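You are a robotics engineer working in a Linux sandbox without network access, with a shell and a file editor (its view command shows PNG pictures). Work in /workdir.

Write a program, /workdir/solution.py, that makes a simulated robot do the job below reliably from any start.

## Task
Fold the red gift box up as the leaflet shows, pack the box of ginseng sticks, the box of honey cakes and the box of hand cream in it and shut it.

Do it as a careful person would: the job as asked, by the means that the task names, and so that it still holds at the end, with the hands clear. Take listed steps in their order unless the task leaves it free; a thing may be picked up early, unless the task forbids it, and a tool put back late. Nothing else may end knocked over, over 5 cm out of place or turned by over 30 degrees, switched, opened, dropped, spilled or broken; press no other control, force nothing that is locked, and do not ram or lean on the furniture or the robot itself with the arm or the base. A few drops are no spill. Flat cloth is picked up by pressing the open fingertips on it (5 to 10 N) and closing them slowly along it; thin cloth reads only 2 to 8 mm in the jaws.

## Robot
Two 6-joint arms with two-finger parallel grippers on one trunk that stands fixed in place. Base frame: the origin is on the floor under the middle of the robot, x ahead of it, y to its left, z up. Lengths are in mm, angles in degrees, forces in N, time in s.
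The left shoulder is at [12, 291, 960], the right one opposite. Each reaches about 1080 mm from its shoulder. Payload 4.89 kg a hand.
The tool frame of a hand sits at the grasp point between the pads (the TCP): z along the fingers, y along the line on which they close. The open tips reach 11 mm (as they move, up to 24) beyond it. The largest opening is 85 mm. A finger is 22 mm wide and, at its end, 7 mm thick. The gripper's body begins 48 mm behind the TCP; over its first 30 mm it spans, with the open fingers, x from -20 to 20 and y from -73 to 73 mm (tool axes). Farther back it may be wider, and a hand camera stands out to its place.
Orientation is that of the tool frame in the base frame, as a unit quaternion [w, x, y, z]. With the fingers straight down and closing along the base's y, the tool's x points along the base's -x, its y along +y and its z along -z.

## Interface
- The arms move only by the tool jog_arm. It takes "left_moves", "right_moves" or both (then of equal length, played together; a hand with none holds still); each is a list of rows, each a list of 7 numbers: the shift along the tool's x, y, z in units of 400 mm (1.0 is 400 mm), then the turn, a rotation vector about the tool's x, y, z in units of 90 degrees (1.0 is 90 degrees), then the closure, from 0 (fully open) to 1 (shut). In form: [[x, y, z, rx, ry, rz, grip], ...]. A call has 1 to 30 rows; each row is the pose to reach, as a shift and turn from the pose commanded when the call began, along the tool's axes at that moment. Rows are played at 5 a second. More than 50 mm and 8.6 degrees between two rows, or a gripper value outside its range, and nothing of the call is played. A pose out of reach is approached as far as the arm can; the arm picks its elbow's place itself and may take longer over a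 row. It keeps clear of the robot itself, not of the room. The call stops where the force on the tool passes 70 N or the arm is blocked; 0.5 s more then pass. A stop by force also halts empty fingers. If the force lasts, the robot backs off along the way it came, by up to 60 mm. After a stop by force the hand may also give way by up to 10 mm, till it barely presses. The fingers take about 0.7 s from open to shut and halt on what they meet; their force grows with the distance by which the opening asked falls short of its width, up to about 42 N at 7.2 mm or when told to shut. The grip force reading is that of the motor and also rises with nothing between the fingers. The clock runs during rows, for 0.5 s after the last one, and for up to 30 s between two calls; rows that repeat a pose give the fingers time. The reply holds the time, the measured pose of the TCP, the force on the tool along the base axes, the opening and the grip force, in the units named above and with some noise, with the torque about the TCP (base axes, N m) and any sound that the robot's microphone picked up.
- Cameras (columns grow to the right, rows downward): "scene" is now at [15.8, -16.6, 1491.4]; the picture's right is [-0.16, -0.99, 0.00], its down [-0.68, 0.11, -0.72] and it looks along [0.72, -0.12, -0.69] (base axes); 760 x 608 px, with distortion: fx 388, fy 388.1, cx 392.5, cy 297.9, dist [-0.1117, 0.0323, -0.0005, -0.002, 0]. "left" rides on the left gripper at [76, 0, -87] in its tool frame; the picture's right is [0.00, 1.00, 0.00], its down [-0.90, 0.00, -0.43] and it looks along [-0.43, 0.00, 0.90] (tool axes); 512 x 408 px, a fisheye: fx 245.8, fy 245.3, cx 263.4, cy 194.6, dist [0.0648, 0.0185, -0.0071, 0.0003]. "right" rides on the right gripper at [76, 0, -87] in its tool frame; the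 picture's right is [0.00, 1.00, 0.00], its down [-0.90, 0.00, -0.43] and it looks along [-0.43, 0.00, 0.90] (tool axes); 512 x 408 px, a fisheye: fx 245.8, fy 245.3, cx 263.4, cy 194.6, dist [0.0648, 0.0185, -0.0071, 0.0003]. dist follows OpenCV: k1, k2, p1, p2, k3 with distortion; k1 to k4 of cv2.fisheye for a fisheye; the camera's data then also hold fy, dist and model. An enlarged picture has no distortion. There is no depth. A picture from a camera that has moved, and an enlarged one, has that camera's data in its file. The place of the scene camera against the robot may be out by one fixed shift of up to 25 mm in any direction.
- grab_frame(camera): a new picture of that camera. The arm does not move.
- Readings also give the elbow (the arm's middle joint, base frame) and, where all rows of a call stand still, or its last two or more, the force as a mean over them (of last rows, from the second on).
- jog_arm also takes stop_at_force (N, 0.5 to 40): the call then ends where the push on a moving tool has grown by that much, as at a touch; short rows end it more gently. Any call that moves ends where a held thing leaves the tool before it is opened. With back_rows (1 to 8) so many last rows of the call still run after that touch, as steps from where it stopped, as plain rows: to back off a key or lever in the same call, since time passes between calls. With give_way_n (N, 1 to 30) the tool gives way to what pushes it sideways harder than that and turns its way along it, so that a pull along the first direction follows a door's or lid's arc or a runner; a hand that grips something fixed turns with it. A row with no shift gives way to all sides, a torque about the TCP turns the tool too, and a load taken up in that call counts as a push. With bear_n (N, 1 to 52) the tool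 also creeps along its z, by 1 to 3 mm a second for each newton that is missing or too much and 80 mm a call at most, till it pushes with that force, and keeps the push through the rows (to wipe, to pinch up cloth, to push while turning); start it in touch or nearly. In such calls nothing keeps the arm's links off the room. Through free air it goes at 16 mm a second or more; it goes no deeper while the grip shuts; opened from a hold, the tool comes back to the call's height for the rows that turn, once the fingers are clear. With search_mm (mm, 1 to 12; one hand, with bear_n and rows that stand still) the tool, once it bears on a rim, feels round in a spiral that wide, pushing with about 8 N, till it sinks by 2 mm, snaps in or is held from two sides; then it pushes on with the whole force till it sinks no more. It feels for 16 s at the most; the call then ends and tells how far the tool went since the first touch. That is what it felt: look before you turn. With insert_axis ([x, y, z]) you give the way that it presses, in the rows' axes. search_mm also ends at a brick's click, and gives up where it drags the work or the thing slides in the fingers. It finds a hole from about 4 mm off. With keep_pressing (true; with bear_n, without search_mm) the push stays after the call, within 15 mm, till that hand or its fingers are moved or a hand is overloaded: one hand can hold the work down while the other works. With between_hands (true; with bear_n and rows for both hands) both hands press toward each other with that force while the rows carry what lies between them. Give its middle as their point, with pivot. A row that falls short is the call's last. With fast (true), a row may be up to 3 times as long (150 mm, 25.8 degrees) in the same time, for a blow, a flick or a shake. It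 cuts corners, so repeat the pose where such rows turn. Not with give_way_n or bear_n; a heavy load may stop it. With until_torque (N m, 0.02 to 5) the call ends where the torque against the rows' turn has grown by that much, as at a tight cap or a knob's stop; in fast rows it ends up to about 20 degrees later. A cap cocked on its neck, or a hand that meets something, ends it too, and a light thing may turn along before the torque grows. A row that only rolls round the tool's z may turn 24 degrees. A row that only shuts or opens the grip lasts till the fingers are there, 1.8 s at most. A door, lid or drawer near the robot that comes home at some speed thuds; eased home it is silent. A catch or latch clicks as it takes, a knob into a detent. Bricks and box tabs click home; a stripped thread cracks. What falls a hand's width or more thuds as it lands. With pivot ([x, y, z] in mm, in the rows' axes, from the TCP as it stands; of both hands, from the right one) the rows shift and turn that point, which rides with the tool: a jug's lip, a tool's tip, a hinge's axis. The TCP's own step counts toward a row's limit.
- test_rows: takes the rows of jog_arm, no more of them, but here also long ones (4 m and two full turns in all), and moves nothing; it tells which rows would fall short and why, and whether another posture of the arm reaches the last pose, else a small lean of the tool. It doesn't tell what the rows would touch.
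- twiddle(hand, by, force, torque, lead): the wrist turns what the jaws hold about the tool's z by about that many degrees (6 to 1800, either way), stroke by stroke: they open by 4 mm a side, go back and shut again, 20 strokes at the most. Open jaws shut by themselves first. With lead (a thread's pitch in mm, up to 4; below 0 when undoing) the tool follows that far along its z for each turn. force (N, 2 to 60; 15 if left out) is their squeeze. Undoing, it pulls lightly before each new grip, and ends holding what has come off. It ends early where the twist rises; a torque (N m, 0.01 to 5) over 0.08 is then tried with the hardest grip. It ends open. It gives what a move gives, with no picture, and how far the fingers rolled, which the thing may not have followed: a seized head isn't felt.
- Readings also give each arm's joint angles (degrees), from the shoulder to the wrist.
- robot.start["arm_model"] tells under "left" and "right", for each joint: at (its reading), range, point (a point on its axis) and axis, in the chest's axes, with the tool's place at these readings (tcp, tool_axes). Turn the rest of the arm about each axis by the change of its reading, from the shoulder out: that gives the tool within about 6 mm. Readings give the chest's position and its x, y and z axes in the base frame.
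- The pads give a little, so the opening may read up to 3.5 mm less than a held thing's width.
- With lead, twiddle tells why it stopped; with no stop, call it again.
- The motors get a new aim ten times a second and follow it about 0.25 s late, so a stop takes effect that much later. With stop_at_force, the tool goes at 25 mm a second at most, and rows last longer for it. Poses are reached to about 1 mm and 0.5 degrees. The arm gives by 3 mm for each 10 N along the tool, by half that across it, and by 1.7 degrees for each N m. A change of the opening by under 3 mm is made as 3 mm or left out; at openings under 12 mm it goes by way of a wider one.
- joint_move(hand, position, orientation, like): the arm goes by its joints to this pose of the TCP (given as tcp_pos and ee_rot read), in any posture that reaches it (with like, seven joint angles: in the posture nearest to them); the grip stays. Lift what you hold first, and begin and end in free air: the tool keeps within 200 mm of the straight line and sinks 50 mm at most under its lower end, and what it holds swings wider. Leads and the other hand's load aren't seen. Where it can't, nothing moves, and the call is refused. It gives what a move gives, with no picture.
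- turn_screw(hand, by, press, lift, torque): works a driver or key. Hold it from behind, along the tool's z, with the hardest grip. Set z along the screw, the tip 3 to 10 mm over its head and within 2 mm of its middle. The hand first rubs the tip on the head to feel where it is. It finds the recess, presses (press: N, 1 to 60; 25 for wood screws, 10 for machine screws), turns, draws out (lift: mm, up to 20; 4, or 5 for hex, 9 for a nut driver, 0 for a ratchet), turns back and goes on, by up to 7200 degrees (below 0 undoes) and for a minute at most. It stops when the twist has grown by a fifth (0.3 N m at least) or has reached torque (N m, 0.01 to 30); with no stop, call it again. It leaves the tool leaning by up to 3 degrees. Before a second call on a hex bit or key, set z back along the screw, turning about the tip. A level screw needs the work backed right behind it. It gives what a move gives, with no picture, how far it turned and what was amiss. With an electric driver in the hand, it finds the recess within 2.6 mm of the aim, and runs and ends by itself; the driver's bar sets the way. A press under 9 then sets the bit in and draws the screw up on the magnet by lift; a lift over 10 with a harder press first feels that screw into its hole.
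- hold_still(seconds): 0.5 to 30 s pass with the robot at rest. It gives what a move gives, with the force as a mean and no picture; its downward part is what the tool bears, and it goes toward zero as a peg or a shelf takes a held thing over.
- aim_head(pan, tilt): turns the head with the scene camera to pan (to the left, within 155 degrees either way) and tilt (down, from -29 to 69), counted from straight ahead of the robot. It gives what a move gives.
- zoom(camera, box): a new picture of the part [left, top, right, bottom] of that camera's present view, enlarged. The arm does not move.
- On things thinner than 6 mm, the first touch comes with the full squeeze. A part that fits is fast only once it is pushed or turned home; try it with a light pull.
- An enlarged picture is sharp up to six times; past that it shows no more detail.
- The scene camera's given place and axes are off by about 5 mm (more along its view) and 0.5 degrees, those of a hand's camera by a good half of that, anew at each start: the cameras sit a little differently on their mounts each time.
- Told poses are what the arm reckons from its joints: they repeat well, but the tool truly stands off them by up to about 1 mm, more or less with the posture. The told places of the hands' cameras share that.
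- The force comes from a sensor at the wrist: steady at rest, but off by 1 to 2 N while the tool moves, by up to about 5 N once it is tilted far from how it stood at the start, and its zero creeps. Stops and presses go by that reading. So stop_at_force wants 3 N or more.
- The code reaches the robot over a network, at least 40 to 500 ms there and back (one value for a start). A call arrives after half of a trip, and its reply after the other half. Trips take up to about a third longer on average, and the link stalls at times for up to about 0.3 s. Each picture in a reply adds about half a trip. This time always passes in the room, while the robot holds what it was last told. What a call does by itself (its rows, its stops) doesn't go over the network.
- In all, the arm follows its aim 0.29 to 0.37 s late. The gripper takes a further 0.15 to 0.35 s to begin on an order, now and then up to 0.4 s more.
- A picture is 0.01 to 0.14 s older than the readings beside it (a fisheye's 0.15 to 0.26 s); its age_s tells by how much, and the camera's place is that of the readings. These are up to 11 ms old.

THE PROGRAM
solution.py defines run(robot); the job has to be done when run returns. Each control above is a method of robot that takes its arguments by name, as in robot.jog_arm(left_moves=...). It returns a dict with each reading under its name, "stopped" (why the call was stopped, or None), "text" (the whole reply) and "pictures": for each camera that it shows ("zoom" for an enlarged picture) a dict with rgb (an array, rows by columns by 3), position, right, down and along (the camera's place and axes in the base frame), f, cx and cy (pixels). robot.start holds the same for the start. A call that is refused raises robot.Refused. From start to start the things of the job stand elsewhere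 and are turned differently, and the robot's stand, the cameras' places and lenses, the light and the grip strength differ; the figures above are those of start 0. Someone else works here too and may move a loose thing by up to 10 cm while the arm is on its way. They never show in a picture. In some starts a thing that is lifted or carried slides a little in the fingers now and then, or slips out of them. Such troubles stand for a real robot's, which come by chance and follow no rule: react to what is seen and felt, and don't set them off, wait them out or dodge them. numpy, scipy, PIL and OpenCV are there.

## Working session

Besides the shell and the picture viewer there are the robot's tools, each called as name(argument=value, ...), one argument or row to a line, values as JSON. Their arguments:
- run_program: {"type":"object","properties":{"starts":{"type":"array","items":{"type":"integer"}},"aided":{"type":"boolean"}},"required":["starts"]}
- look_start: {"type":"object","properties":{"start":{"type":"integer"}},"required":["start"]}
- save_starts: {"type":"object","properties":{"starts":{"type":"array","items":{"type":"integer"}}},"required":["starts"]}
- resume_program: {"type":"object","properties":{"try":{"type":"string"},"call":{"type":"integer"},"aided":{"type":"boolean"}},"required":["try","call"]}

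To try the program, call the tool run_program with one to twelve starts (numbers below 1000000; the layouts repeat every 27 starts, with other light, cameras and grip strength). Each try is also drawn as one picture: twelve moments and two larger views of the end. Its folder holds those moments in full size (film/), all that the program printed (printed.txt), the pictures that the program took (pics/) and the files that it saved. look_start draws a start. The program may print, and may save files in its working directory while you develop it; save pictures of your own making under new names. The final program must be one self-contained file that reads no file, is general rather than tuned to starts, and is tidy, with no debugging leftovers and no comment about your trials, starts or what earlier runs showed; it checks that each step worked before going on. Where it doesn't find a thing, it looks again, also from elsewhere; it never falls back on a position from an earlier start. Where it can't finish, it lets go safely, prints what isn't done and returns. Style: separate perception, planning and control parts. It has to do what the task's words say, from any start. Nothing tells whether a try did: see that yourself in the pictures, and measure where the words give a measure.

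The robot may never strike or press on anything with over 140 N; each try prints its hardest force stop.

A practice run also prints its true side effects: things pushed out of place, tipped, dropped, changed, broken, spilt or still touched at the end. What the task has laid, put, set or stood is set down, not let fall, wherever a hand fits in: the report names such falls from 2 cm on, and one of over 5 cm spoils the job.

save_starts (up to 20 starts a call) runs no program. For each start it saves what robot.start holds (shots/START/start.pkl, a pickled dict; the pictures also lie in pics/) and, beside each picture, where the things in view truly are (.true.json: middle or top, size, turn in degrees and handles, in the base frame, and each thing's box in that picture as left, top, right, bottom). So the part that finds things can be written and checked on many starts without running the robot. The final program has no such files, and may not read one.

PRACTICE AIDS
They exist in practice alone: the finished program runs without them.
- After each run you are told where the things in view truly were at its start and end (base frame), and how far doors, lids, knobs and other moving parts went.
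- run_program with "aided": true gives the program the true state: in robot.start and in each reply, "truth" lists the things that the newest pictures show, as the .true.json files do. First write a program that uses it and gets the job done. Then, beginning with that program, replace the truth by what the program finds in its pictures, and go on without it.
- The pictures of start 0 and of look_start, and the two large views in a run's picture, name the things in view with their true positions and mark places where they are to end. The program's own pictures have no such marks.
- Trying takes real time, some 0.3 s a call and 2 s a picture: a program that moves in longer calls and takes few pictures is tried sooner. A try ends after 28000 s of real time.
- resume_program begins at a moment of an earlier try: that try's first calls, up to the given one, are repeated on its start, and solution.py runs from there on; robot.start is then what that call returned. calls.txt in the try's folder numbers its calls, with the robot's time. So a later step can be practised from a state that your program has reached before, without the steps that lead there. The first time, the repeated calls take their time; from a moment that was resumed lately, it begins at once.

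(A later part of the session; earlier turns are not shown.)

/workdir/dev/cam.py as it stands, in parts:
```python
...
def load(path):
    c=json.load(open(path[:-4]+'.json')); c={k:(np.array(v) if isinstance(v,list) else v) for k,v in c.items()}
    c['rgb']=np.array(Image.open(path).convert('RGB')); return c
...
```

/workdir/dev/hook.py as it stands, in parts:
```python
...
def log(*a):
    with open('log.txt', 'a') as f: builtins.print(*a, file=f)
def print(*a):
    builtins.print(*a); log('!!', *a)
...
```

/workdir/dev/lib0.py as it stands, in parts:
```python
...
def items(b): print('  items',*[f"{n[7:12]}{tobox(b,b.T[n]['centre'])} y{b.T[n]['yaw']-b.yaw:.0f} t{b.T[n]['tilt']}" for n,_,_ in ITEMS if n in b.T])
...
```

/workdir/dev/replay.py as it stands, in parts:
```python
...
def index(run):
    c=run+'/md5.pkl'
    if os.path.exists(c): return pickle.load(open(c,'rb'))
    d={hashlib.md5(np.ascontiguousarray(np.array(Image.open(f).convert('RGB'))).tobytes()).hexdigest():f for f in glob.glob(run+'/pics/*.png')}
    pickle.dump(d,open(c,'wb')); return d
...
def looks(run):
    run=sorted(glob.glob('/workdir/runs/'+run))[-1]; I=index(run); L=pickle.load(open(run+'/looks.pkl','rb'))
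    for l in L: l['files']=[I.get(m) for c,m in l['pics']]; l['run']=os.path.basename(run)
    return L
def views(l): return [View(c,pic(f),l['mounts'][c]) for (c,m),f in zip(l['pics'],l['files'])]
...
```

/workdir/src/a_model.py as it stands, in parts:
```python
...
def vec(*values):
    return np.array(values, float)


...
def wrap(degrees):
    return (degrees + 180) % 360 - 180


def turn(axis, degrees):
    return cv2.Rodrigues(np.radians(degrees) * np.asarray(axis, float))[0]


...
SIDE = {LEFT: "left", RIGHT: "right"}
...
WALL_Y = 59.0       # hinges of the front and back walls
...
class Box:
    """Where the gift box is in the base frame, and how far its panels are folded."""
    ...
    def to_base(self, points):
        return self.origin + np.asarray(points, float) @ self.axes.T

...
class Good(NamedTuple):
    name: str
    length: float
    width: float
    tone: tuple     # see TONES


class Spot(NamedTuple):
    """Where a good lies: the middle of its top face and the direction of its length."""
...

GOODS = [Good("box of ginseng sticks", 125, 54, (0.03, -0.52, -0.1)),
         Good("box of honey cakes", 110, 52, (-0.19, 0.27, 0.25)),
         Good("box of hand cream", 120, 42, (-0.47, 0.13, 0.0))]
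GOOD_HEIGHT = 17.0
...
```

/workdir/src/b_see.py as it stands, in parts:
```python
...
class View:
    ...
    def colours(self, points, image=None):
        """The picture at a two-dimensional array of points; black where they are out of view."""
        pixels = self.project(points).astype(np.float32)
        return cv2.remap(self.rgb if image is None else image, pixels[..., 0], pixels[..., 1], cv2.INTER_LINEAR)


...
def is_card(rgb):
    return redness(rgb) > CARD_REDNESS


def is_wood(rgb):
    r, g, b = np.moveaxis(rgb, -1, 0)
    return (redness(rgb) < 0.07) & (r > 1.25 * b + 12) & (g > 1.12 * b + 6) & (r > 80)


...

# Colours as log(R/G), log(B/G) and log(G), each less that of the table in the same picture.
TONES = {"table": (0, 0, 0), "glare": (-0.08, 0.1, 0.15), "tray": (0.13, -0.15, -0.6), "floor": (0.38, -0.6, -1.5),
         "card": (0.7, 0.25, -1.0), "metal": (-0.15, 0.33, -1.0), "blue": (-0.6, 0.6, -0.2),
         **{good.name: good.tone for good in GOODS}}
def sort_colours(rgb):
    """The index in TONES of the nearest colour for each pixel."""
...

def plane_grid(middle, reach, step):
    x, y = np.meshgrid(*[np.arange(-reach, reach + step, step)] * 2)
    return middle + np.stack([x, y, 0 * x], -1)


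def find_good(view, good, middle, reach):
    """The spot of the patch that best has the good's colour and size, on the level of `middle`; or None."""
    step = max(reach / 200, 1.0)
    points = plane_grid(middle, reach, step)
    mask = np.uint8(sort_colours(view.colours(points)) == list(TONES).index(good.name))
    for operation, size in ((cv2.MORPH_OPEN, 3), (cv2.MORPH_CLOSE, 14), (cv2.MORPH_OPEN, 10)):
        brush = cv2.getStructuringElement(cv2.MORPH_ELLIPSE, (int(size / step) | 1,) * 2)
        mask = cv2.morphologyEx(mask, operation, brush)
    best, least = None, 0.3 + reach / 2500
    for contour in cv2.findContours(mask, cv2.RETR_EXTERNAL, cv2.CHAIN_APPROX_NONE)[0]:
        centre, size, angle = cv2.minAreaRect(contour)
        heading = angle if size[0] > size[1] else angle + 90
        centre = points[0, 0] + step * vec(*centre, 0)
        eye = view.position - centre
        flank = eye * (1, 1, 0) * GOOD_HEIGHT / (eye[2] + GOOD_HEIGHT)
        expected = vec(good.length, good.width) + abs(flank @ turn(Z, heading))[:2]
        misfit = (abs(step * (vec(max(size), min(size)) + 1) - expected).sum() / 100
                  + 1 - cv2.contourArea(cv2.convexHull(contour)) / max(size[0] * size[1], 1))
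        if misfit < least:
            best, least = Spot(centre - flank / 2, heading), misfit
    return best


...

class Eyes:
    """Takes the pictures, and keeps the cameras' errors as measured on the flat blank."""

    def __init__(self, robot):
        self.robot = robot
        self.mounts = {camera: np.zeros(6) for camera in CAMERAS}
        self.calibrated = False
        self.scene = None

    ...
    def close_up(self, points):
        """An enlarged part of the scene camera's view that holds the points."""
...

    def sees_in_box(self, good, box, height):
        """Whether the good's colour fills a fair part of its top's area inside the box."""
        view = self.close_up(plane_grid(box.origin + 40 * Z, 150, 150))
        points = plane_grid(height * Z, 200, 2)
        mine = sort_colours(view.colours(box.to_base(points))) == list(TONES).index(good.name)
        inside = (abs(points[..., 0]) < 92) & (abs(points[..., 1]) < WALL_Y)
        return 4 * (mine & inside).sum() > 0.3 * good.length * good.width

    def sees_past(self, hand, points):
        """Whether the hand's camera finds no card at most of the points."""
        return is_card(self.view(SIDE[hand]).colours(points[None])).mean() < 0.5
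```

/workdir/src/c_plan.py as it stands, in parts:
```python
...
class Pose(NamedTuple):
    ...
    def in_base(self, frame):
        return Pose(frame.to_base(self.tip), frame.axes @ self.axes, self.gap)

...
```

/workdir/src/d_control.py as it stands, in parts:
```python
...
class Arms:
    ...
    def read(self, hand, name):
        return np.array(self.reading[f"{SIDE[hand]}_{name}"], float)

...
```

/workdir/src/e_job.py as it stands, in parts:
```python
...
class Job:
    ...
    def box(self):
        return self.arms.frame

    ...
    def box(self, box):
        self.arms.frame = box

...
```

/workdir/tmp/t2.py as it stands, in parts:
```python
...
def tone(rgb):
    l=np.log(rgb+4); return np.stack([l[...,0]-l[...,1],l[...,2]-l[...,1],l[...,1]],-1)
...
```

```bash
cd /workdir && cat > tmp/g2.py <<'E'
exec(open('/workdir/dev/replay.py').read())
PAL=np.uint8([(150,200,230),(255,255,255),(40,90,140),(20,30,60),(0,0,200),(90,90,90),(200,80,0),(0,255,255),(255,0,255),(0,255,0)])
def panel(v,pts):
    c=v.colours(pts); k=sort_colours(c); return [cv2.resize(np.uint8(c[...,::-1]),(300,300)),cv2.resize(PAL[k],(300,300),interpolation=0)]
ims=[]
for run,kind,good,i in (('040_start105','good','honey',3),('040_start106','good','honey',3),('040_start102','good','honey',4),('040_start117','inbox','honey',0)):
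    l=[l for l in looks(run) if l['kind']==kind and good in l['good']][i]; v=views(l)[0]
    pts=plane_grid(l['middle'],150,1) if kind=='good' else Box(*l['box']).to_base(plane_grid(l['height']*Z,200,2))
    ims.append(np.hstack([cv2.resize(v.picture['rgb'][...,::-1],(375,300))]+panel(v,pts)))
cv2.imwrite('tmp/o.jpg',np.vstack(ims),[1,90])
E
python3 tmp/g2.py; grep "slide\|land:7\|LOOK" runs/040_start102/log.txt | cut -c1-150 | head -50
```

```text
== STEP 0 after call 0 t=0.0 real=0: slide the blank to the workplace
  LOOK#4 0.9s [ 706.3 -193.7  725.1] -66.9 moved[-22.7 -15.3] sup[(127, 0), (185, 3)]  ERR[ 1.7 -0.4  0.1] y0.1 
#5 slide:9 l[-168.   -83.9   45.1] F[ 0.  -0.8  0.1] g0 r[168.1  83.7  45.3] F[-0.2 -0.6  0.4] g0 |  
  LOOK#7 0.3s [ 706.7 -194.1  725.2] -67.0 moved[0.5 0.3] sup[(88, 0), (84, 0)]  ERR[ 2.2 -0.1  0.2] y-0.0 
#9 land:7 l[-168.2  -83.6    1.9] F[ 0.8 -0.2  0.5] g0 r[168.6  84.    2.1] F[ 0.  -0.4  0.3] g0 |  
#10 land:7 l[-168.3  -83.7    0.6] F[-0.  -0.5  1.5] g0 r[168.5  83.9   0.2] F[ 0.3 -0.   0.5] g0 |  
#11 land:7 l[-168.3  -83.7    0.6] F[ 0.4 -0.5  1.7] g0 r[168.8  84.1  -0.9] F[ 0.2 -0.5  2.4] g0 |  
#12 land:7 l[-168.3  -83.7    0.6] F[ 0.1 -0.5  3.3] g0 r[168.8  84.1  -0.9] F[ 0.6 -0.1  2.7] g0 |  
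#13 slide:18 l[-157.3  -72.5    0.5] F[-0.5 -1.   1.3] g0 r[157.4  72.6  -0.7] F[ 0.1 -0.   0.8] g0 |  
#14 slide:22 l[-226.8  -86.7    0.9] F[ 0.7 -0.3  0.3] g0 r[88.9 59.3  2.1] F[ 3.7 -0.8  6.9] g0 |  BOX[-54.6  -8.1   0.8]y-1t0 
#15 slide:25 l[-160.5  -75.2    4.2] F[ 0.5 -0.1 -0.5] g0 r[159.6  76.    2.6] F[-0.1 -0.6  0.4] g0 |  
#16 slide:26 l[-162.2  -78.2   59.7] F[ 0.4 -0.5 -0.5] g0 r[161.8  77.6  60.1] F[ 0.2 -0.3  0.1] g0 |  
#17 slide:9 l[-167.7  -83.7   45.5] F[ 0.6 -0.2  0.5] g0 r[168.2  83.7  45.3] F[ 0.1 -0.3  0.3] g0 |  
  LOOK#19 0.2s [ 679.  -148.9  725.5] -68.1 moved[16.8  6.2] sup[(90, 0), (103, 0)]  ERR[2.1 0.2 0.5] y-0.1 
#20 slide:9 l[-168.2  -83.4   45.1] F[-0.1 -0.9  0.3] g0 r[168.5  83.7  45. ] F[-0.1 -0.3 -0.1] g0 |  
  LOOK#22 0.2s [ 679.2 -148.8  725.5] -68.2 moved[-0.   0.2] sup[(89, 0), (83, 1)]  ERR[2.1 0.4 0.5] y-0.2 
#24 land:7 l[-167.8  -83.5    2.4] F[ 0.5 -0.4  0.2] g0 r[168.2  84.1   1.9] F[ 0.2 -0.3  0.4] g0 |  
#25 land:7 l[-167.7  -83.3    0.1] F[ 0.2 -0.6  0.3] g0 r[168.  84.  -0.] F[ 0.2 -0.8  0.9] g0 |  
#26 land:7 l[-167.7  -83.3    0.1] F[-1.1 -0.9  5.1] g0 r[168.   84.   -0.9] F[-0.1 -0.9  0.7] g0 |  
#27 land:7 l[-167.7  -83.3    0.1] F[-0.3 -0.5  2.7] g0 r[168.   84.   -1.2] F[-0.2 -1.5  4.2] g0 |  
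#28 land:7 l[-167.7  -83.3    0.1] F[-0.3 -0.4  3. ] g0 r[168.   84.   -1.2] F[ 0.1 -1.2  4.3] g0 |  
#29 land:7 l[-167.7  -83.3    0.1] F[-0.2 -0.5  3. ] g0 r[168.   84.   -1.2] F[ 0.1 -0.9  3.4] g0 |  
#30 slide:18 l[-156.7  -72.5    0.1] F[ 0.3 -0.7  0.1] g0 r[157.   73.   -1.1] F[ 0.  -0.2  0.2] g0 |  
#31 slide:22 l[-226.5  -89.6    0.2] F[ 0.9 -0.5  0.7] g0 r[89.1 56.7  1.3] F[2.7 0.1 5.6] g0 |  BOX[-62.3 -10.8   0.5]y-1t0 
#32 slide:25 l[-160.3  -75.3    4.1] F[-0.1 -0.2 -0.1] g0 r[159.3  75.5   2.3] F[-0.1 -0.4  0. ] g0 |  
#33 slide:26 l[-162.   -78.3   60. ] F[-0.3 -0.3  0.2] g0 r[161.7  77.8  60.1] F[ 0.4 -0.5 -0.4] g0 |  
#34 slide:9 l[-168.2  -83.6   45.1] F[0.4 0.1 0.2] g0 r[167.5  83.6  45.1] F[ 0.4 -0.1  0.2] g0 |  
  LOOK#36 0.2s [646.9 -97.2 725.7] -69.1 moved[8.8 5.8] sup[(89, 0), (98, 1)]  ERR[2.3 0.  0.7] y-0.1 
#37 slide:9 l[-167.6  -83.7   44.9] F[ 0.2 -0.8 -0.3] g0 r[168.6  83.9  45. ] F[-0.3 -0.2 -0.3] g0 |  
  LOOK#39 0.3s [647.1 -97.1 725.6] -69.2 moved[-0.   0.2] sup[(92, 0), (94, 1)]  ERR[2.3 0.3 0.6] y-0.2 
#41 land:7 l[-167.9  -83.8    2.1] F[ 0.2 -0.6  0. ] g0 r[168.   83.5   1.7] F[ 0.3 -0.2  0.2] g0 |  
#42 land:7 l[-167.9  -84.2   -0.2] F[ 0.1 -0.7  0.3] g0 r[168.2  83.3  -0.2] F[ 0.4 -0.1  0.4] g0 |  
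#43 land:7 l[-167.8  -84.1   -0.2] F[-0.3 -0.6  2.8] g0 r[168.3  83.5  -1.1] F[0.4 0.1 0.4] g0 |  
#44 land:7 l[-167.8  -84.1   -0.2] F[-0.2 -0.2  3.1] g0 r[168.3  83.5  -1.3] F[ 0.  -0.8  4.2] g0 |  
#45 land:7 l[-167.8  -84.1   -0.2] F[ 0.1 -0.3  3. ] g0 r[168.3  83.5  -1.3] F[ 0.3 -1.   4.3] g0 |  
#46 land:7 l[-167.8  -84.1   -0.2] F[ 0.1 -0.1  3.2] g0 r[168.3  83.5  -1.3] F[ 0.3 -0.2  3.2] g0 |  
#47 slide:18 l[-157.1  -73.    -0.2] F[-0.3 -0.5  0.6] g0 r[157.1  72.6  -1.1] F[ 0.2 -0.3  0.3] g0 |  
#48 slide:22 l[-223.7  -92.1    0. ] F[ 0.6  0.3 -0.3] g0 r[91.4 54.   1.2] F[ 2.8 -0.1  5.7] g0 |  BOX[-60.4 -12.4   0.4]y-2t0 
#49 slide:25 l[-159.9  -75.8    3.1] F[ 0.2 -0.3 -0.1] g0 r[159.4  75.8   2.1] F[-0.1 -0.2 -0.4] g0 |  
#50 slide:26 l[-162.3  -77.8   60.1] F[ 0.1 -0.  -0.3] g0 r[161.7  77.4  59.5] F[ 0.3 -0.7 -0.1] g0 |  
#51 slide:9 l[-167.7  -83.3   44.9] F[ 0.4 -0.   0. ] g0 r[168.1  84.3  44.8] F[ 0.2 -0.2 -0.1] g0 |  
  LOOK#53 0.3s [614.7 -47.2 725.7] -70.5 moved[8.9 6.9] sup[(95, 0), (96, 1)]  ERR[ 2.3 -0.1  0.7] y0.5 
#54 slide:9 l[-168.3  -83.8   45. ] F[ 0.4 -0.9  0.3] g0 r[168.4  83.2  44.8] F[-0.3 -0.3 -0.1] g0 |  
  LOOK#56 0.3s [614.8 -47.  725.7] -70.6 moved[-0.2  0.3] sup[(98, 0), (86, 2)]  ERR[2.1 0.2 0.7] y0.4 
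#58 land:7 l[-167.7  -83.8    2. ] F[ 0.7 -0.8  0.7] g0 r[167.9  83.6   1.3] F[ 0.4 -0.   0.1] g0 |  
#59 land:7 l[-167.6  -83.9    0.1] F[-0.2 -0.5  0.3] g0 r[167.9  83.6   0.5] F[0.3 0.2 0.3] g0 |  
#60 land:7 l[-167.6  -83.9   -0.2] F[-0.2 -0.6  2.4] g0 r[167.7  83.5  -1.3] F[ 0.2 -0.2  1.3] g0 |  
#61 land:7 l[-167.6  -83.9   -0.2] F[-0.2 -0.7  3.5] g0 r[167.7  83.5  -1.4] F[ 0.3 -0.3  2.9] g0 |  
#62 slide:18 l[-157.4  -73.2   -0.3] F[-0.8 -2.8  2.3] g0 r[157.2  72.7  -1.2] F[0.6 0.1 0.6] g0 |  
#63 slide:22 l[-221.   -97.7   -0.5] F[-0.4 -1.1 -0.4] g0 r[93.  47.8 -1.2] F[ 1.9  0.2 -0.3] g0 |  BOX[-63.5 -20.9   0.3]y-0t0 
```

View /workdir/tmp/o.jpg

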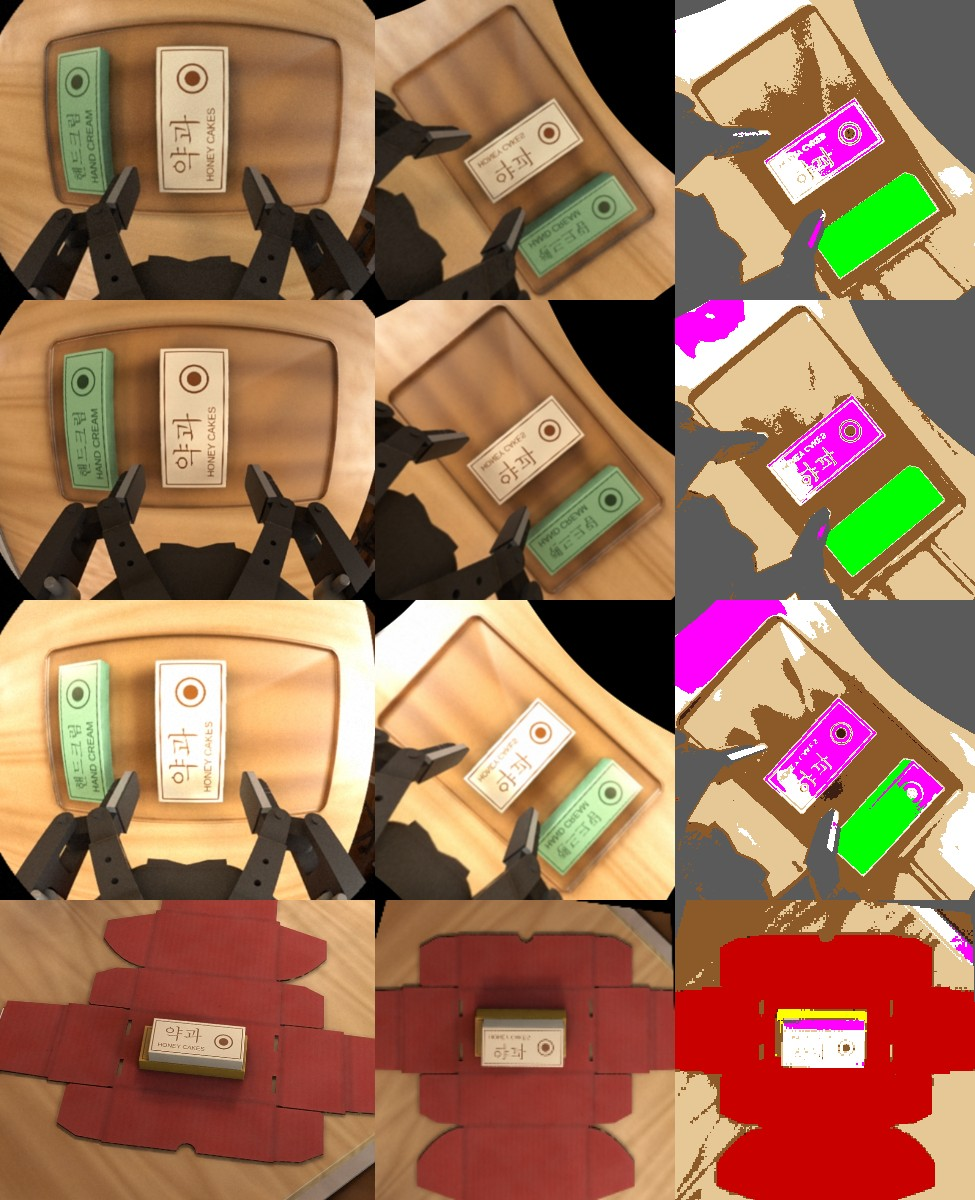

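```bash
cd /workdir && for n in 101 106; do grep "slide:22\|slide:18" runs/040_start$n/log.txt | cut -c1-150; done; echo; for n in 101 102 103 104 105 106 113 115 117 121; do echo "$n: $(grep INHAND runs/040_start$n/log.txt | grep carry | sed 's/.*INHAND//' | cut -d']' -f1 | tr -d '[' | awk '{if (NR==1 || ($1-a)^2+($2-b)^2+($3-c)^2>6) printf "%d:(%s %s %s) ", NR,$1,$2,$3; a=$1;b=$2;c=$3}') $(grep -o 'grip[0-9]*' runs/040_start$n/log.txt | sort | uniq -c | sort -rn | head -1) $(grep -c 'left the tool' runs/040_start$n/log.txt)"; done
```

```text
#10 slide:18 l[-157.3   72.1    2.8] F[-0.  -0.4 -0.7] g0 r[157.6 -73.7   2.7] F[ 0.8 -0.5  0.1] g0 |  
#11 slide:22 l[-221.6  101.1    3. ] F[0.3 0.5 0.5] g0 r[ 93.8 -44.7   5.5] F[ 2.4 -1.6  5.4] g0 |  BOX[-47.   25.6   4.3]y-1t0 
#24 slide:18 l[-157.4   72.5    3.9] F[-0.4 -0.2 -0.1] g0 r[157.7 -73.7   3.8] F[ 0.9 -0.5  1.1] g0 |  
#25 slide:22 l[-223.1   98.6    4.4] F[ 0.2 -0.1  0.2] g0 r[ 91.8 -47.5   3.8] F[ 2.  -1.2  1.5] g0 |  BOX[-63.5  25.2   5.4]y-1t0 
#26 slide:22 l[-223.2   98.8    4.3] F[ 0.7 -0.3 -0.1] g0 r[ 91.7 -47.2   4. ] F[ 0.6 -0.4  0.2] g0 |  BOX[-63.2  25.8   6.4]y-1t0 
#27 slide:22 l[-191.2  108.2    4.5] F[ 0.1 -0.8 -0.5] g0 r[103.6 -74.1   3.9] F[0.4 0.4 0.6] g0 |  BOX[-43.9  16.5   6.4]y-6t0 
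#28 slide:22 l[-120.3  124.5    4.2] F[-0.   1.5 -0.6] g0 r[ 121.2 -124.5    3.9] F[ 1.5 -0.3  2.4] g0 |  BOX[0.  0.  6.4]y-20t0 
#29 slide:22 l[-120.1  124.     4.1] F[-0.9  0.5 -0.5] g0 r[ 121.  -124.1    3.5] F[1.9 0.5 2.5] g0 |  BOX[0.8 0.6 6.4]y-21t0 
#30 slide:22 l[-145.4  150.1    4. ] F[-0.6  0.6  0.2] g0 r[ 95.5 -98.6   3.8] F[ 2.7 -0.5  3.4] g0 |  BOX[-26.3  22.3   5.4]y-20t0 
#31 slide:22 l[-162.5  104.3    4.4] F[-0.1  0.2 -0.5] g0 r[125.8 -87.3   3.9] F[1.6 0.8 2. ] g0 |  BOX[-19.    5.4   6.4]y-8t0 
#12 slide:18 l[-157.   -72.5    1.7] F[-0.3 -0.7  0.5] g0 r[156.4  72.2   1.7] F[-0.1  0.6  0.5] g0 |  
#13 slide:22 l[-227.4  -62.4    1.8] F[ 0.9 -0.2  0.3] g0 r[87.8 82.1  4.8] F[ 3.1 -0.6  5.6] g0 |  BOX[-57.9   8.    3. ]y-0t0 
#24 slide:18 l[-157.  -72.    3.] F[-0.2  0.2  0.7] g0 r[157.   71.7   2.8] F[0.5 0.5 0.5] g0 |  
#25 slide:22 l[-227.5  -62.7    2.9] F[ 0.9 -0.3  1.8] g0 r[86.7 82.3  3.1] F[ 0.7  0.1 -0.2] g0 |  BOX[-69.1   8.5   4.1]y0t0 
#26 slide:22 l[-219.1  -55.2    3.4] F[ 0.2 -0.3  0.3] g0 r[102.2  71.5   3.3] F[-0.2  0.3  0.4] g0 |  BOX[-58.5   8.2   4.1]y-3t0 
#27 slide:22 l[-188.1    5.5    3.3] F[0.3 0.1 0.2] g0 r[156.6  31.2   2.9] F[0.3 0.2 0.5] g0 |  BOX[-14.1  18.3   5.1]y-20t0 
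#28 slide:22 l[-198.6  -15.7    3. ] F[ 0.4 -0.6  0.5] g0 r[142.6  47.    3. ] F[-0.3  0.1  0.3] g0 |  BOX[-25.4  15.3   5.1]y-14t0 

101: 1:(43. -0. 30.2) 9:(35.4 -0.7 26.6) 17:(28.7 1.9 47.9) 19:(42.4 -0.6 29.7)       23 grip25 0
102: 1:(45.3 -0.8 30.6) 9:(31. -0.6 27.5) 17:(29.9 2.3 49.9) 19:(43.4 -0.4 32.4)       23 grip25 0
103: 1:(44.3 0.2 30.1) 9:(36.9 0.2 28.7) 17:(38.7 0.1 38.1)       17 grip43 0
104: 1:(44.5 0.3 31.9) 9:(36. 0.5 28.7) 17:(40. 0.3 35.1)       21 grip23 0
105: 1:(44.7 1.1 31.) 6:(43.5 -0.2 32.7)        8 grip21 0
106: 1:(44.4 -0.9 29.9)        5 grip23 0
113: 1:(43. 1.2 30.4) 9:(38.8 0.3 28.8) 17:(40.7 1. 36.4)       19 grip20 0
115: 1:(44.8 1.3 32.2) 9:(37.5 0.3 29.6) 17:(41.6 0.5 31.6)       11 grip22 0
117: 1:(45. 0.1 30.8) 9:(37.4 -0.4 29.)       11 grip24 0
121: 1:(42. 1.5 28.4) 9:(36.2 1. 28.) 17:(40.4 1.7 31.6)       10 grip31 0
```

```bash
cd /workdir && for n in 101 102 103 104 105 106 113 115 117 121; do grep "close_in\|pick_up" runs/040_start$n/log.txt | grep "|  *[a-z]" | cut -c1-170 | sed "s/^/$n /" | head -4; done; grep -A12 "STEP 14" runs/040_start104/log.txt | cut -c1-170; grep INHAND runs/040_start105/log.txt | cut -c1-200
```

```text
101 #112 pick_up:5 r[365.  442.2  15.2] F[-0.2  1.3  0.3] g42 |  hand [395.4 466.2  14.6]y38t0 
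102 #147 pick_up:5 r[345.3 459.7  14.8] F[-0.2  0.1  1.2] g42 |  hand [371.8 491.   12.1]y50t0 
115 #97 close_in:5 r[341.  465.8  39.5] F[-0.2 -1.4  0.6] g67 |  hand [394.2 448.6  11.9]y45t0 
== STEP 14 after call 36 t=58.4 real=156: pack the box of ginseng sticks
#37 pack:2 r[428.3 -65.9 200.6] F[-0.  -0.3 -0.1] g59 |  
  LOOK#40 0.4s [581.5  59.8 724.8] -88.8 moved[-0.1 -0.1] sup[(294, 2), (74, 0), (323, 0)]  ERR[ 0.2  0.5 -0.2] y0.2 
  GOOD#41 ginse scene r330 [ 957.5 -454.9  745.8] 146 ERR[13.3  4.3] y-0.2
  GOOD#42 ginse scene r160 [ 957.1 -455.5  745.8] 146 ERR[13.3  3.6] y0.3
#43 close_in:5 r[473.7 293.7  99.2] F[ 1.  -0.1  1.9] g76 |  
  GOOD#44 ginse right r200 [ 946.3 -449.7  745.8] 146 ERR[1.2 2.4] y0.3
#45 close_in:5 r[467.7 283.7  99.5] F[1.7 0.4 1.7] g76 |  
  GOOD#46 ginse right r200 [ 945.5 -450.3  745.8] 145 ERR[0.9 1.5] y-0.7
#47 close_in:5 r[490.  315.8  35.2] F[1.2 0.6 2. ] g76 |  
  GOOD#48 ginse right r200 [ 945.1 -449.9  745.8] 146 ERR[0.3 1.6] y-0.4
#49 pick_up:3 r[490.4 315.9  10.1] F[0.7 1.2 1.6] g76 |  
#50 pick_up:5 r[490.1 315.8  11. ] F[0.9 0.3 1.6] g54 |  
#43 carry:2 r[448.  335.5  25.1] F[ 0.8  1.1 -1. ] g54 |  ginse[475.7 372.1  27.2]y54t0 INHAND[44.7  1.1 31. ] grip21 
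#44 carry:2 r[430.5 311.   50.1] F[ 0.4  0.1 -0.3] g54 |  ginse[458.3 347.4  52.2]y54t0 INHAND[44.6  1.3 31. ] grip21 
#45 carry:2 r[289.6 139.7  46. ] F[ 0.8  1.3 -0.7] g54 |  ginse[325.4 168.5  48.2]y40t0 INHAND[44.8  1.  31. ] grip21 
#46 carry:2 r[245.   30.1  61.3] F[ 0.9  0.9 -0.5] g54 |  ginse[282.6  56.2  64.2]y35t0 INHAND[44.7  0.3 30.3] grip21 
#47 carry:2 r[190.  -10.3 116.8] F[ 1.6  2.2 -0.2] g54 |  ginse[234.6  -3.1 120.2]y9t5 INHAND[44.3  0.4 30.4] grip21 
#48 carry:2 r[-16.7 -10.8 116.1] F[ 0.8  0.5 -0.6] g54 |  ginse[ 28.5 -10.8 116.2]y0t5 INHAND[43.5 -0.2 32.7] grip21 
#52 carry:2 r[-46.4 -11.  123.9] F[ 0.5  0.7 -1.4] g54 |  ginse[ -2.8 -10.2 111.2]y1t20 INHAND[43.7  0.2 32.7] grip21 
#53 carry:2 r[-46.7  -6.1  63.8] F[-0.2  0.  -1.3] g54 |  ginse[-2.7 -5.2 51.2]y1t20 INHAND[44.2  0.2 32.6] grip21 
#54 pack:16 r[-47.1  -4.3  45.3] F[0.1 1.  2.4] g54 |  ginse[-2.7 -3.2 33.2]y1t19 INHAND[44.5 -0.  32.5] grip22 
```

```bash
cd /workdir && cat > tmp/g3.py <<'E'
exec(open('/workdir/dev/replay.py').read())
D=[]
for run in sorted(glob.glob('runs/04*'))+sorted(glob.glob('runs/039*')):
    for l in looks(os.path.basename(run)):
        if l['kind'] in('good','inbox') and l['files'][0]: D.append(l)
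pickle.dump(D,open('tmp/goods.pkl','wb')); print(len(D))
def tones(rgb):
    light = np.log(rgb + 4); tone = light - light[..., 1:2] * np.float32([1, 0, 1]); wood = is_wood(rgb)
    wood &= light[..., 1] >= np.median(light[wood][:, 1]); return (tone - np.median(tone[wood], 0))[..., [0, 2, 1]]
R={}
for l in D:
    v=views(l)[0]; g=[g for g in GOODS if g.name==l['good']][0]
    if l['kind']=='good':
        if not l['truth'] or l['run']=='040_start117' and l['n']>85: continue
        pts=plane_grid(l['middle'],l['reach'],2); c=np.array(l['truth']['centre']); yaw=l['truth']['yaw']
    else:
        b=Box(*l['box']); pts=b.to_base(plane_grid(l['height']*Z,200,2)); c=b.to_base(vec(0,0,0)); yaw=b.yaw
    q=(pts-c)@turn(Z,yaw); m=(abs(q[...,0])<g.length/2-14)&(abs(q[...,1])<g.width/2-12)
    if m.sum()<50: continue
    R.setdefault((g.name[7:12],l['kind'],v.camera),[]).append(np.median(tones(v.colours(pts))[m],0))
np.set_printoptions(precision=2)
for k,a in sorted(R.items()):
    a=np.array(a); ang=np.degrees(np.arctan2(a[:,1],a[:,0]))%360; mag=np.hypot(a[:,0],a[:,1]); print(k,len(a),'ang',np.percentile(ang,[0,50,100]).round(),'mag',np.percentile(mag,[0,50,100]),'light',np.percentile(a[:,2],[0,50,100]))
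E
python3 tmp/g3.py
```

```text
265
('ginse', 'good', 'right') 23 ang [267. 273. 279.] mag [0.36 0.57 0.68] light [-0.18 -0.01  0.03]
('ginse', 'good', 'scene') 24 ang [268. 271. 276.] mag [0.35 0.61 0.69] light [-0.1   0.    0.04]
('ginse', 'inbox', 'scene') 12 ang [272. 274. 286.] mag [0.3  0.54 0.77] light [-0.85 -0.16 -0.  ]
('hand ', 'good', 'right') 23 ang [167. 168. 177.] mag [0.33 0.52 0.55] light [-0.08  0.09  0.14]
('hand ', 'good', 'scene') 20 ang [165. 168. 181.] mag [0.36 0.52 0.55] light [-0.03  0.09  0.15]
('hand ', 'inbox', 'scene') 9 ang [163. 169. 174.] mag [0.36 0.5  0.57] light [-0.33 -0.06  0.03]
('honey', 'good', 'right') 84 ang [111. 130. 141.] mag [0.18 0.25 0.39] light [0.13 0.27 0.39]
('honey', 'good', 'scene') 38 ang [112. 125. 138.] mag [0.26 0.33 0.4 ] light [0.11 0.34 0.45]
('honey', 'inbox', 'scene') 20 ang [108. 124. 289.] mag [0.21 0.29 0.65] light [-0.94  0.1   0.3 ]
```

```bash
cd /workdir && cp -r src bak/src040 && python3 - <<'E'
p='/workdir/src/b_see.py'; s=open(p).read()
old=s[s.index("# Colours as log(R/G)"):s.index("def plane_grid")]
new='''class Tones:
    """The hue, saturation and brightness of each pixel, taken against the table in the same picture."""

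    def __init__(self, rgb):
        red, green, blue = np.moveaxis(np.log(rgb + 4), -1, 0)
        tone, wood = np.stack([red - green, blue - green, green], -1), is_wood(rgb)
        if wood.any():
            tone -= np.median(tone[wood & (green >= np.median(green[wood]))], 0)
        self.hue = np.degrees(np.arctan2(tone[..., 1], tone[..., 0]))
        self.saturation, self.brightness = np.hypot(tone[..., 0], tone[..., 1]), tone[..., 2]

    def of(self, good, saturation, brightness=-0.7):
        return (abs(wrap(self.hue - good.hue)) < 22) & (self.saturation > saturation) & (self.brightness > brightness)


'''
s=s.replace(old,new)
old=s[s.index("def find_good"):s.index("class Eyes")]
new='''def patches(mask, step):
    """The outlines of a mask's patches, with specks left out and print filled in."""
    mask = np.uint8(mask)
    for operation, size in ((cv2.MORPH_OPEN, 3), (cv2.MORPH_CLOSE, 14), (cv2.MORPH_OPEN, 10)):
        brush = cv2.getStructuringElement(cv2.MORPH_ELLIPSE, (int(size / step) | 1,) * 2)
        mask = cv2.morphologyEx(mask, operation, brush)
    return cv2.findContours(mask, cv2.RETR_EXTERNAL, cv2.CHAIN_APPROX_NONE)[0]


def find_good(view, good, middle, reach):
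    """The spot of the patch that best has the good's hue and size, on the level of `middle`; or None."""
    step = max(reach / 200, 1.0)
    points = plane_grid(middle, reach, step)
    tones = Tones(view.colours(points))
    best, least = None, 0.3 + reach / 2500
    for contour in (c for level in (0.08, 0.12, 0.17, 0.23, 0.3) for c in patches(tones.of(good, level), step)):
        centre, size, angle = cv2.minAreaRect(contour)
        heading = angle if size[0] > size[1] else angle + 90
        centre = points[0, 0] + step * vec(*centre, 0)
        eye = view.position - centre
        flank = eye * (1, 1, 0) * GOOD_HEIGHT / (eye[2] + GOOD_HEIGHT)
        expected = vec(good.length, good.width) + abs(flank @ turn(Z, heading))[:2]
        misfit = (abs(step * (vec(max(size), min(size)) + 1) - expected).sum() / 100
                  + 1 - cv2.contourArea(cv2.convexHull(contour)) / max(size[0] * size[1], 1))
        if misfit < least:
            best, least = Spot(centre - flank / 2, heading), misfit
    return best


def share_in_box(view, good, box, height):
    """How much of the good's top shows inside the box, on the level of `height`."""
    points = plane_grid(height * Z, 200, 2)
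    inside = (abs(points[..., 0]) < 90) & (abs(points[..., 1]) < WALL_Y)
    return 4 * (Tones(view.colours(box.to_base(points))).of(good, 0.12, -1.2) & inside).sum() / good.length / good.width


def table_share(view, middle, points):
    """For each point, the share of its surroundings that shows table top or card."""
    grid = plane_grid(middle, 300, 5)
    rgb = view.colours(grid)
    tones = Tones(rgb)
    solid = is_card(rgb) | (tones.brightness > -0.45) & (tones.saturation < 0.25)
    return [solid[np.linalg.norm(grid - point, axis=-1) < 50].mean() for point in points]


'''
s=s.replace(old,new)
old=s[s.index("    def sees_in_box"):s.index("    def sees_past")]
new='''    def sees_in_box(self, good, box, height, hand=None):
        view = self.view(SIDE[hand]) if hand else self.close_up(plane_grid(box.origin + 40 * Z, 150, 150))
        return share_in_box(view, good, box, height) > 0.3

'''
s=s.replace(old,new)
open(p,'w').write(s)
p='/workdir/src/a_model.py'; s=open(p).read()
s=s.replace("    tone: tuple     # see TONES","    hue: float      # see Tones")
s=s.replace("125, 54, (0.03, -0.52, -0.1))","125, 54, 274)").replace("110, 52, (-0.19, 0.27, 0.25))","110, 52, 126)").replace("120, 42, (-0.47, 0.13, 0.0))","120, 42, 170)")
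open(p,'w').write(s)
E
cat > tmp/g4.py <<'E'
exec(open('/workdir/dev/replay.py').read())
import time
D=[l for run in sorted(glob.glob('runs/039*'))+sorted(glob.glob('runs/04*')) for l in looks(os.path.basename(run)) if l['kind'] in('good','inbox') and l['files'][0]] if len(sys.argv)>1 else pickle.load(open('tmp/goods.pkl','rb'))
R={}; t0=time.time()
for l in D:
    v=views(l)[0]; g=[g for g in GOODS if g.name==l['good']][0]
    if l['kind']=='good':
        if not l['truth']: continue
        s=find_good(v,g,l['middle'],l['reach']); t=l['truth']; far=np.linalg.norm((l['middle']-t['centre'])[:2])>l['reach']-60
        if s is None:
            if not far: print('none',l['run'],l['n'],g.name,v.camera,l['reach'])
            continue
        e=np.r_[(s.middle-t['centre'])[:2]@turn(Z,t['yaw'])[:2,:2],(s.heading-t['yaw']+90)%180-90]; R.setdefault((g.name[7:12],v.camera),[]).append(e)
        if abs(e).max()>(4 if v.camera=='right' else 16): print('off',l['run'],l['n'],g.name,v.camera,e)
    else: R.setdefault(('inbox',g.name[7:12]),[]).append([round(share_in_box(v,h,Box(*l['box']),l['height']),2) for h in GOODS])
for k,a in sorted(R.items()):
    a=np.array(a)
    if k[0]=='inbox': print(k,a.T.tolist())
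    else: print(k,len(a),'min',a.min(0),'mean',a.mean(0),'max',a.max(0))
print(time.time()-t0)
E
python3 tmp/g4.py
cat > tmp/g5.py <<'E'
import pickle,json,sys
out=[]
for d in ('bak/src040','src'):
    ns={}; exec(''.join(open(f'/workdir/{d}/{f}.py').read() for f in('a_model','b_see','c_plan')),ns); o=[]
    for N in range(27):
        st=pickle.load(open(f'shots/{N}/start.pkl','rb')); T={t['name']:t for t in json.load(open(f'shots/{N}/pics/000_scene.true.json'))['things']}['red gift box']
        v=ns['View']('scene',st['pictures']['scene'],ns['np'].zeros(6)); b=ns['search_box'](v,ns['Box'](ns['vec'](*T['centre'][:2],725),T['yaw']),48,6,[-2,0,2])
        o.append([round(min(ns['table_share'](v,b.origin,[ns['cage_pose'](h,g,0,12).in_base(b).tip for h in(-1,1)])),2) for g in(-1,1)])
    out.append(o)
for N,(a,b) in enumerate(zip(*out)):
    if (a[0]>=a[1])!=(b[0]>=b[1]) or max(b)<.8: print(N,a,b)
E
python3 tmp/g5.py
```

```text
off 040_start104 41 box of ginseng sticks scene [22.2  4.5 -0.1]
none 040_start115 98 box of hand cream right 200
off 040_start121 41 box of ginseng sticks right [ 4.2  4.5 -0.3]
('ginse', 'right') 23 min [-2.2 -0.1 -1.6] mean [0.9 1.4 0. ] max [4.2 4.5 0.8]
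('ginse', 'scene') 24 min [ 1.2 -7.9 -0.6] mean [ 6.6 -1.6  0.1] max [22.2  4.5  0.8]
('hand ', 'right') 22 min [-1.  -1.1 -1.4] mean [ 1.5  0.4 -0.1] max [3.9 3.3 0.4]
('hand ', 'scene') 20 min [ 2.  -2.9 -0.6] mean [ 5.2 -0.   0. ] max [11.7  3.8  0.6]
('honey', 'right') 84 min [-1.6 -1.  -0.7] mean [ 0.3  0.4 -0.2] max [2.2 2.  0.5]
('honey', 'scene') 41 min [-1.1 -3.1 -0.8] mean [ 3.8  0.9 -0.1] max [12.9 12.6  0.4]
('inbox', 'ginse') [[1.18, 1.15, 1.13, 1.07, 1.14, 1.16, 1.18, 1.16, 1.15, 1.05, 0.52, 0.5], [0.0, 0.0, 0.0, 0.0, 0.0, 0.0, 0.0, 0.0, 0.0, 0.0, 0.0, 0.0], [0.0, 0.0, 0.0, 0.0, 0.0, 0.0, 0.0, 0.0, 0.0, 0.0, 0.0, 0.0]]
('inbox', 'hand ') [[0.1, 0.08, 0.12, 0.09, 0.1, 0.12, 0.12, 0.0, 0.0], [0.29, 0.29, 0.29, 0.24, 0.32, 0.29, 0.26, 0.08, 0.08], [1.28, 1.28, 1.28, 1.27, 1.29, 1.27, 1.26, 1.22, 1.21]]
('inbox', 'honey') [[0.27, 0.28, 0.3, 0.2, 1.08, 1.08, 1.08, 1.1, 1.1, 1.1, 0.3, 0.29, 0.29, 0.28, 0.28, 0.28, 0.32, 0.0, 0.46, 0.0], [1.15, 1.12, 1.07, 0.92, 0.0, 0.0, 0.0, 0.0, 0.0, 0.0, 1.17, 1.16, 1.08, 1.09, 1.09, 1.09, 1.1, 0.57, 0.0, 0.7], [0.0, 0.0, 0.0, 0.0, 0.0, 0.0, 0.0, 0.0, 0.0, 0.0, 0.0, 0.0, 0.0, 0.0, 0.0, 0.0, 0.0, 0.0, 0.0, 0.0]]
19.61228895187378
1 [np.float64(0.93), np.float64(0.94)] [np.float64(0.96), np.float64(0.95)]
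4 [np.float64(0.94), np.float64(0.94)] [np.float64(0.96), np.float64(0.97)]
10 [np.float64(0.7), np.float64(0.74)] [np.float64(0.95), np.float64(0.73)]
16 [np.float64(0.93), np.float64(0.94)] [np.float64(0.96), np.float64(0.96)]
22 [np.float64(0.83), np.float64(0.91)] [np.float64(0.94), np.float64(0.94)]
24 [np.float64(0.94), np.float64(0.96)] [np.float64(0.96), np.float64(0.96)]
```

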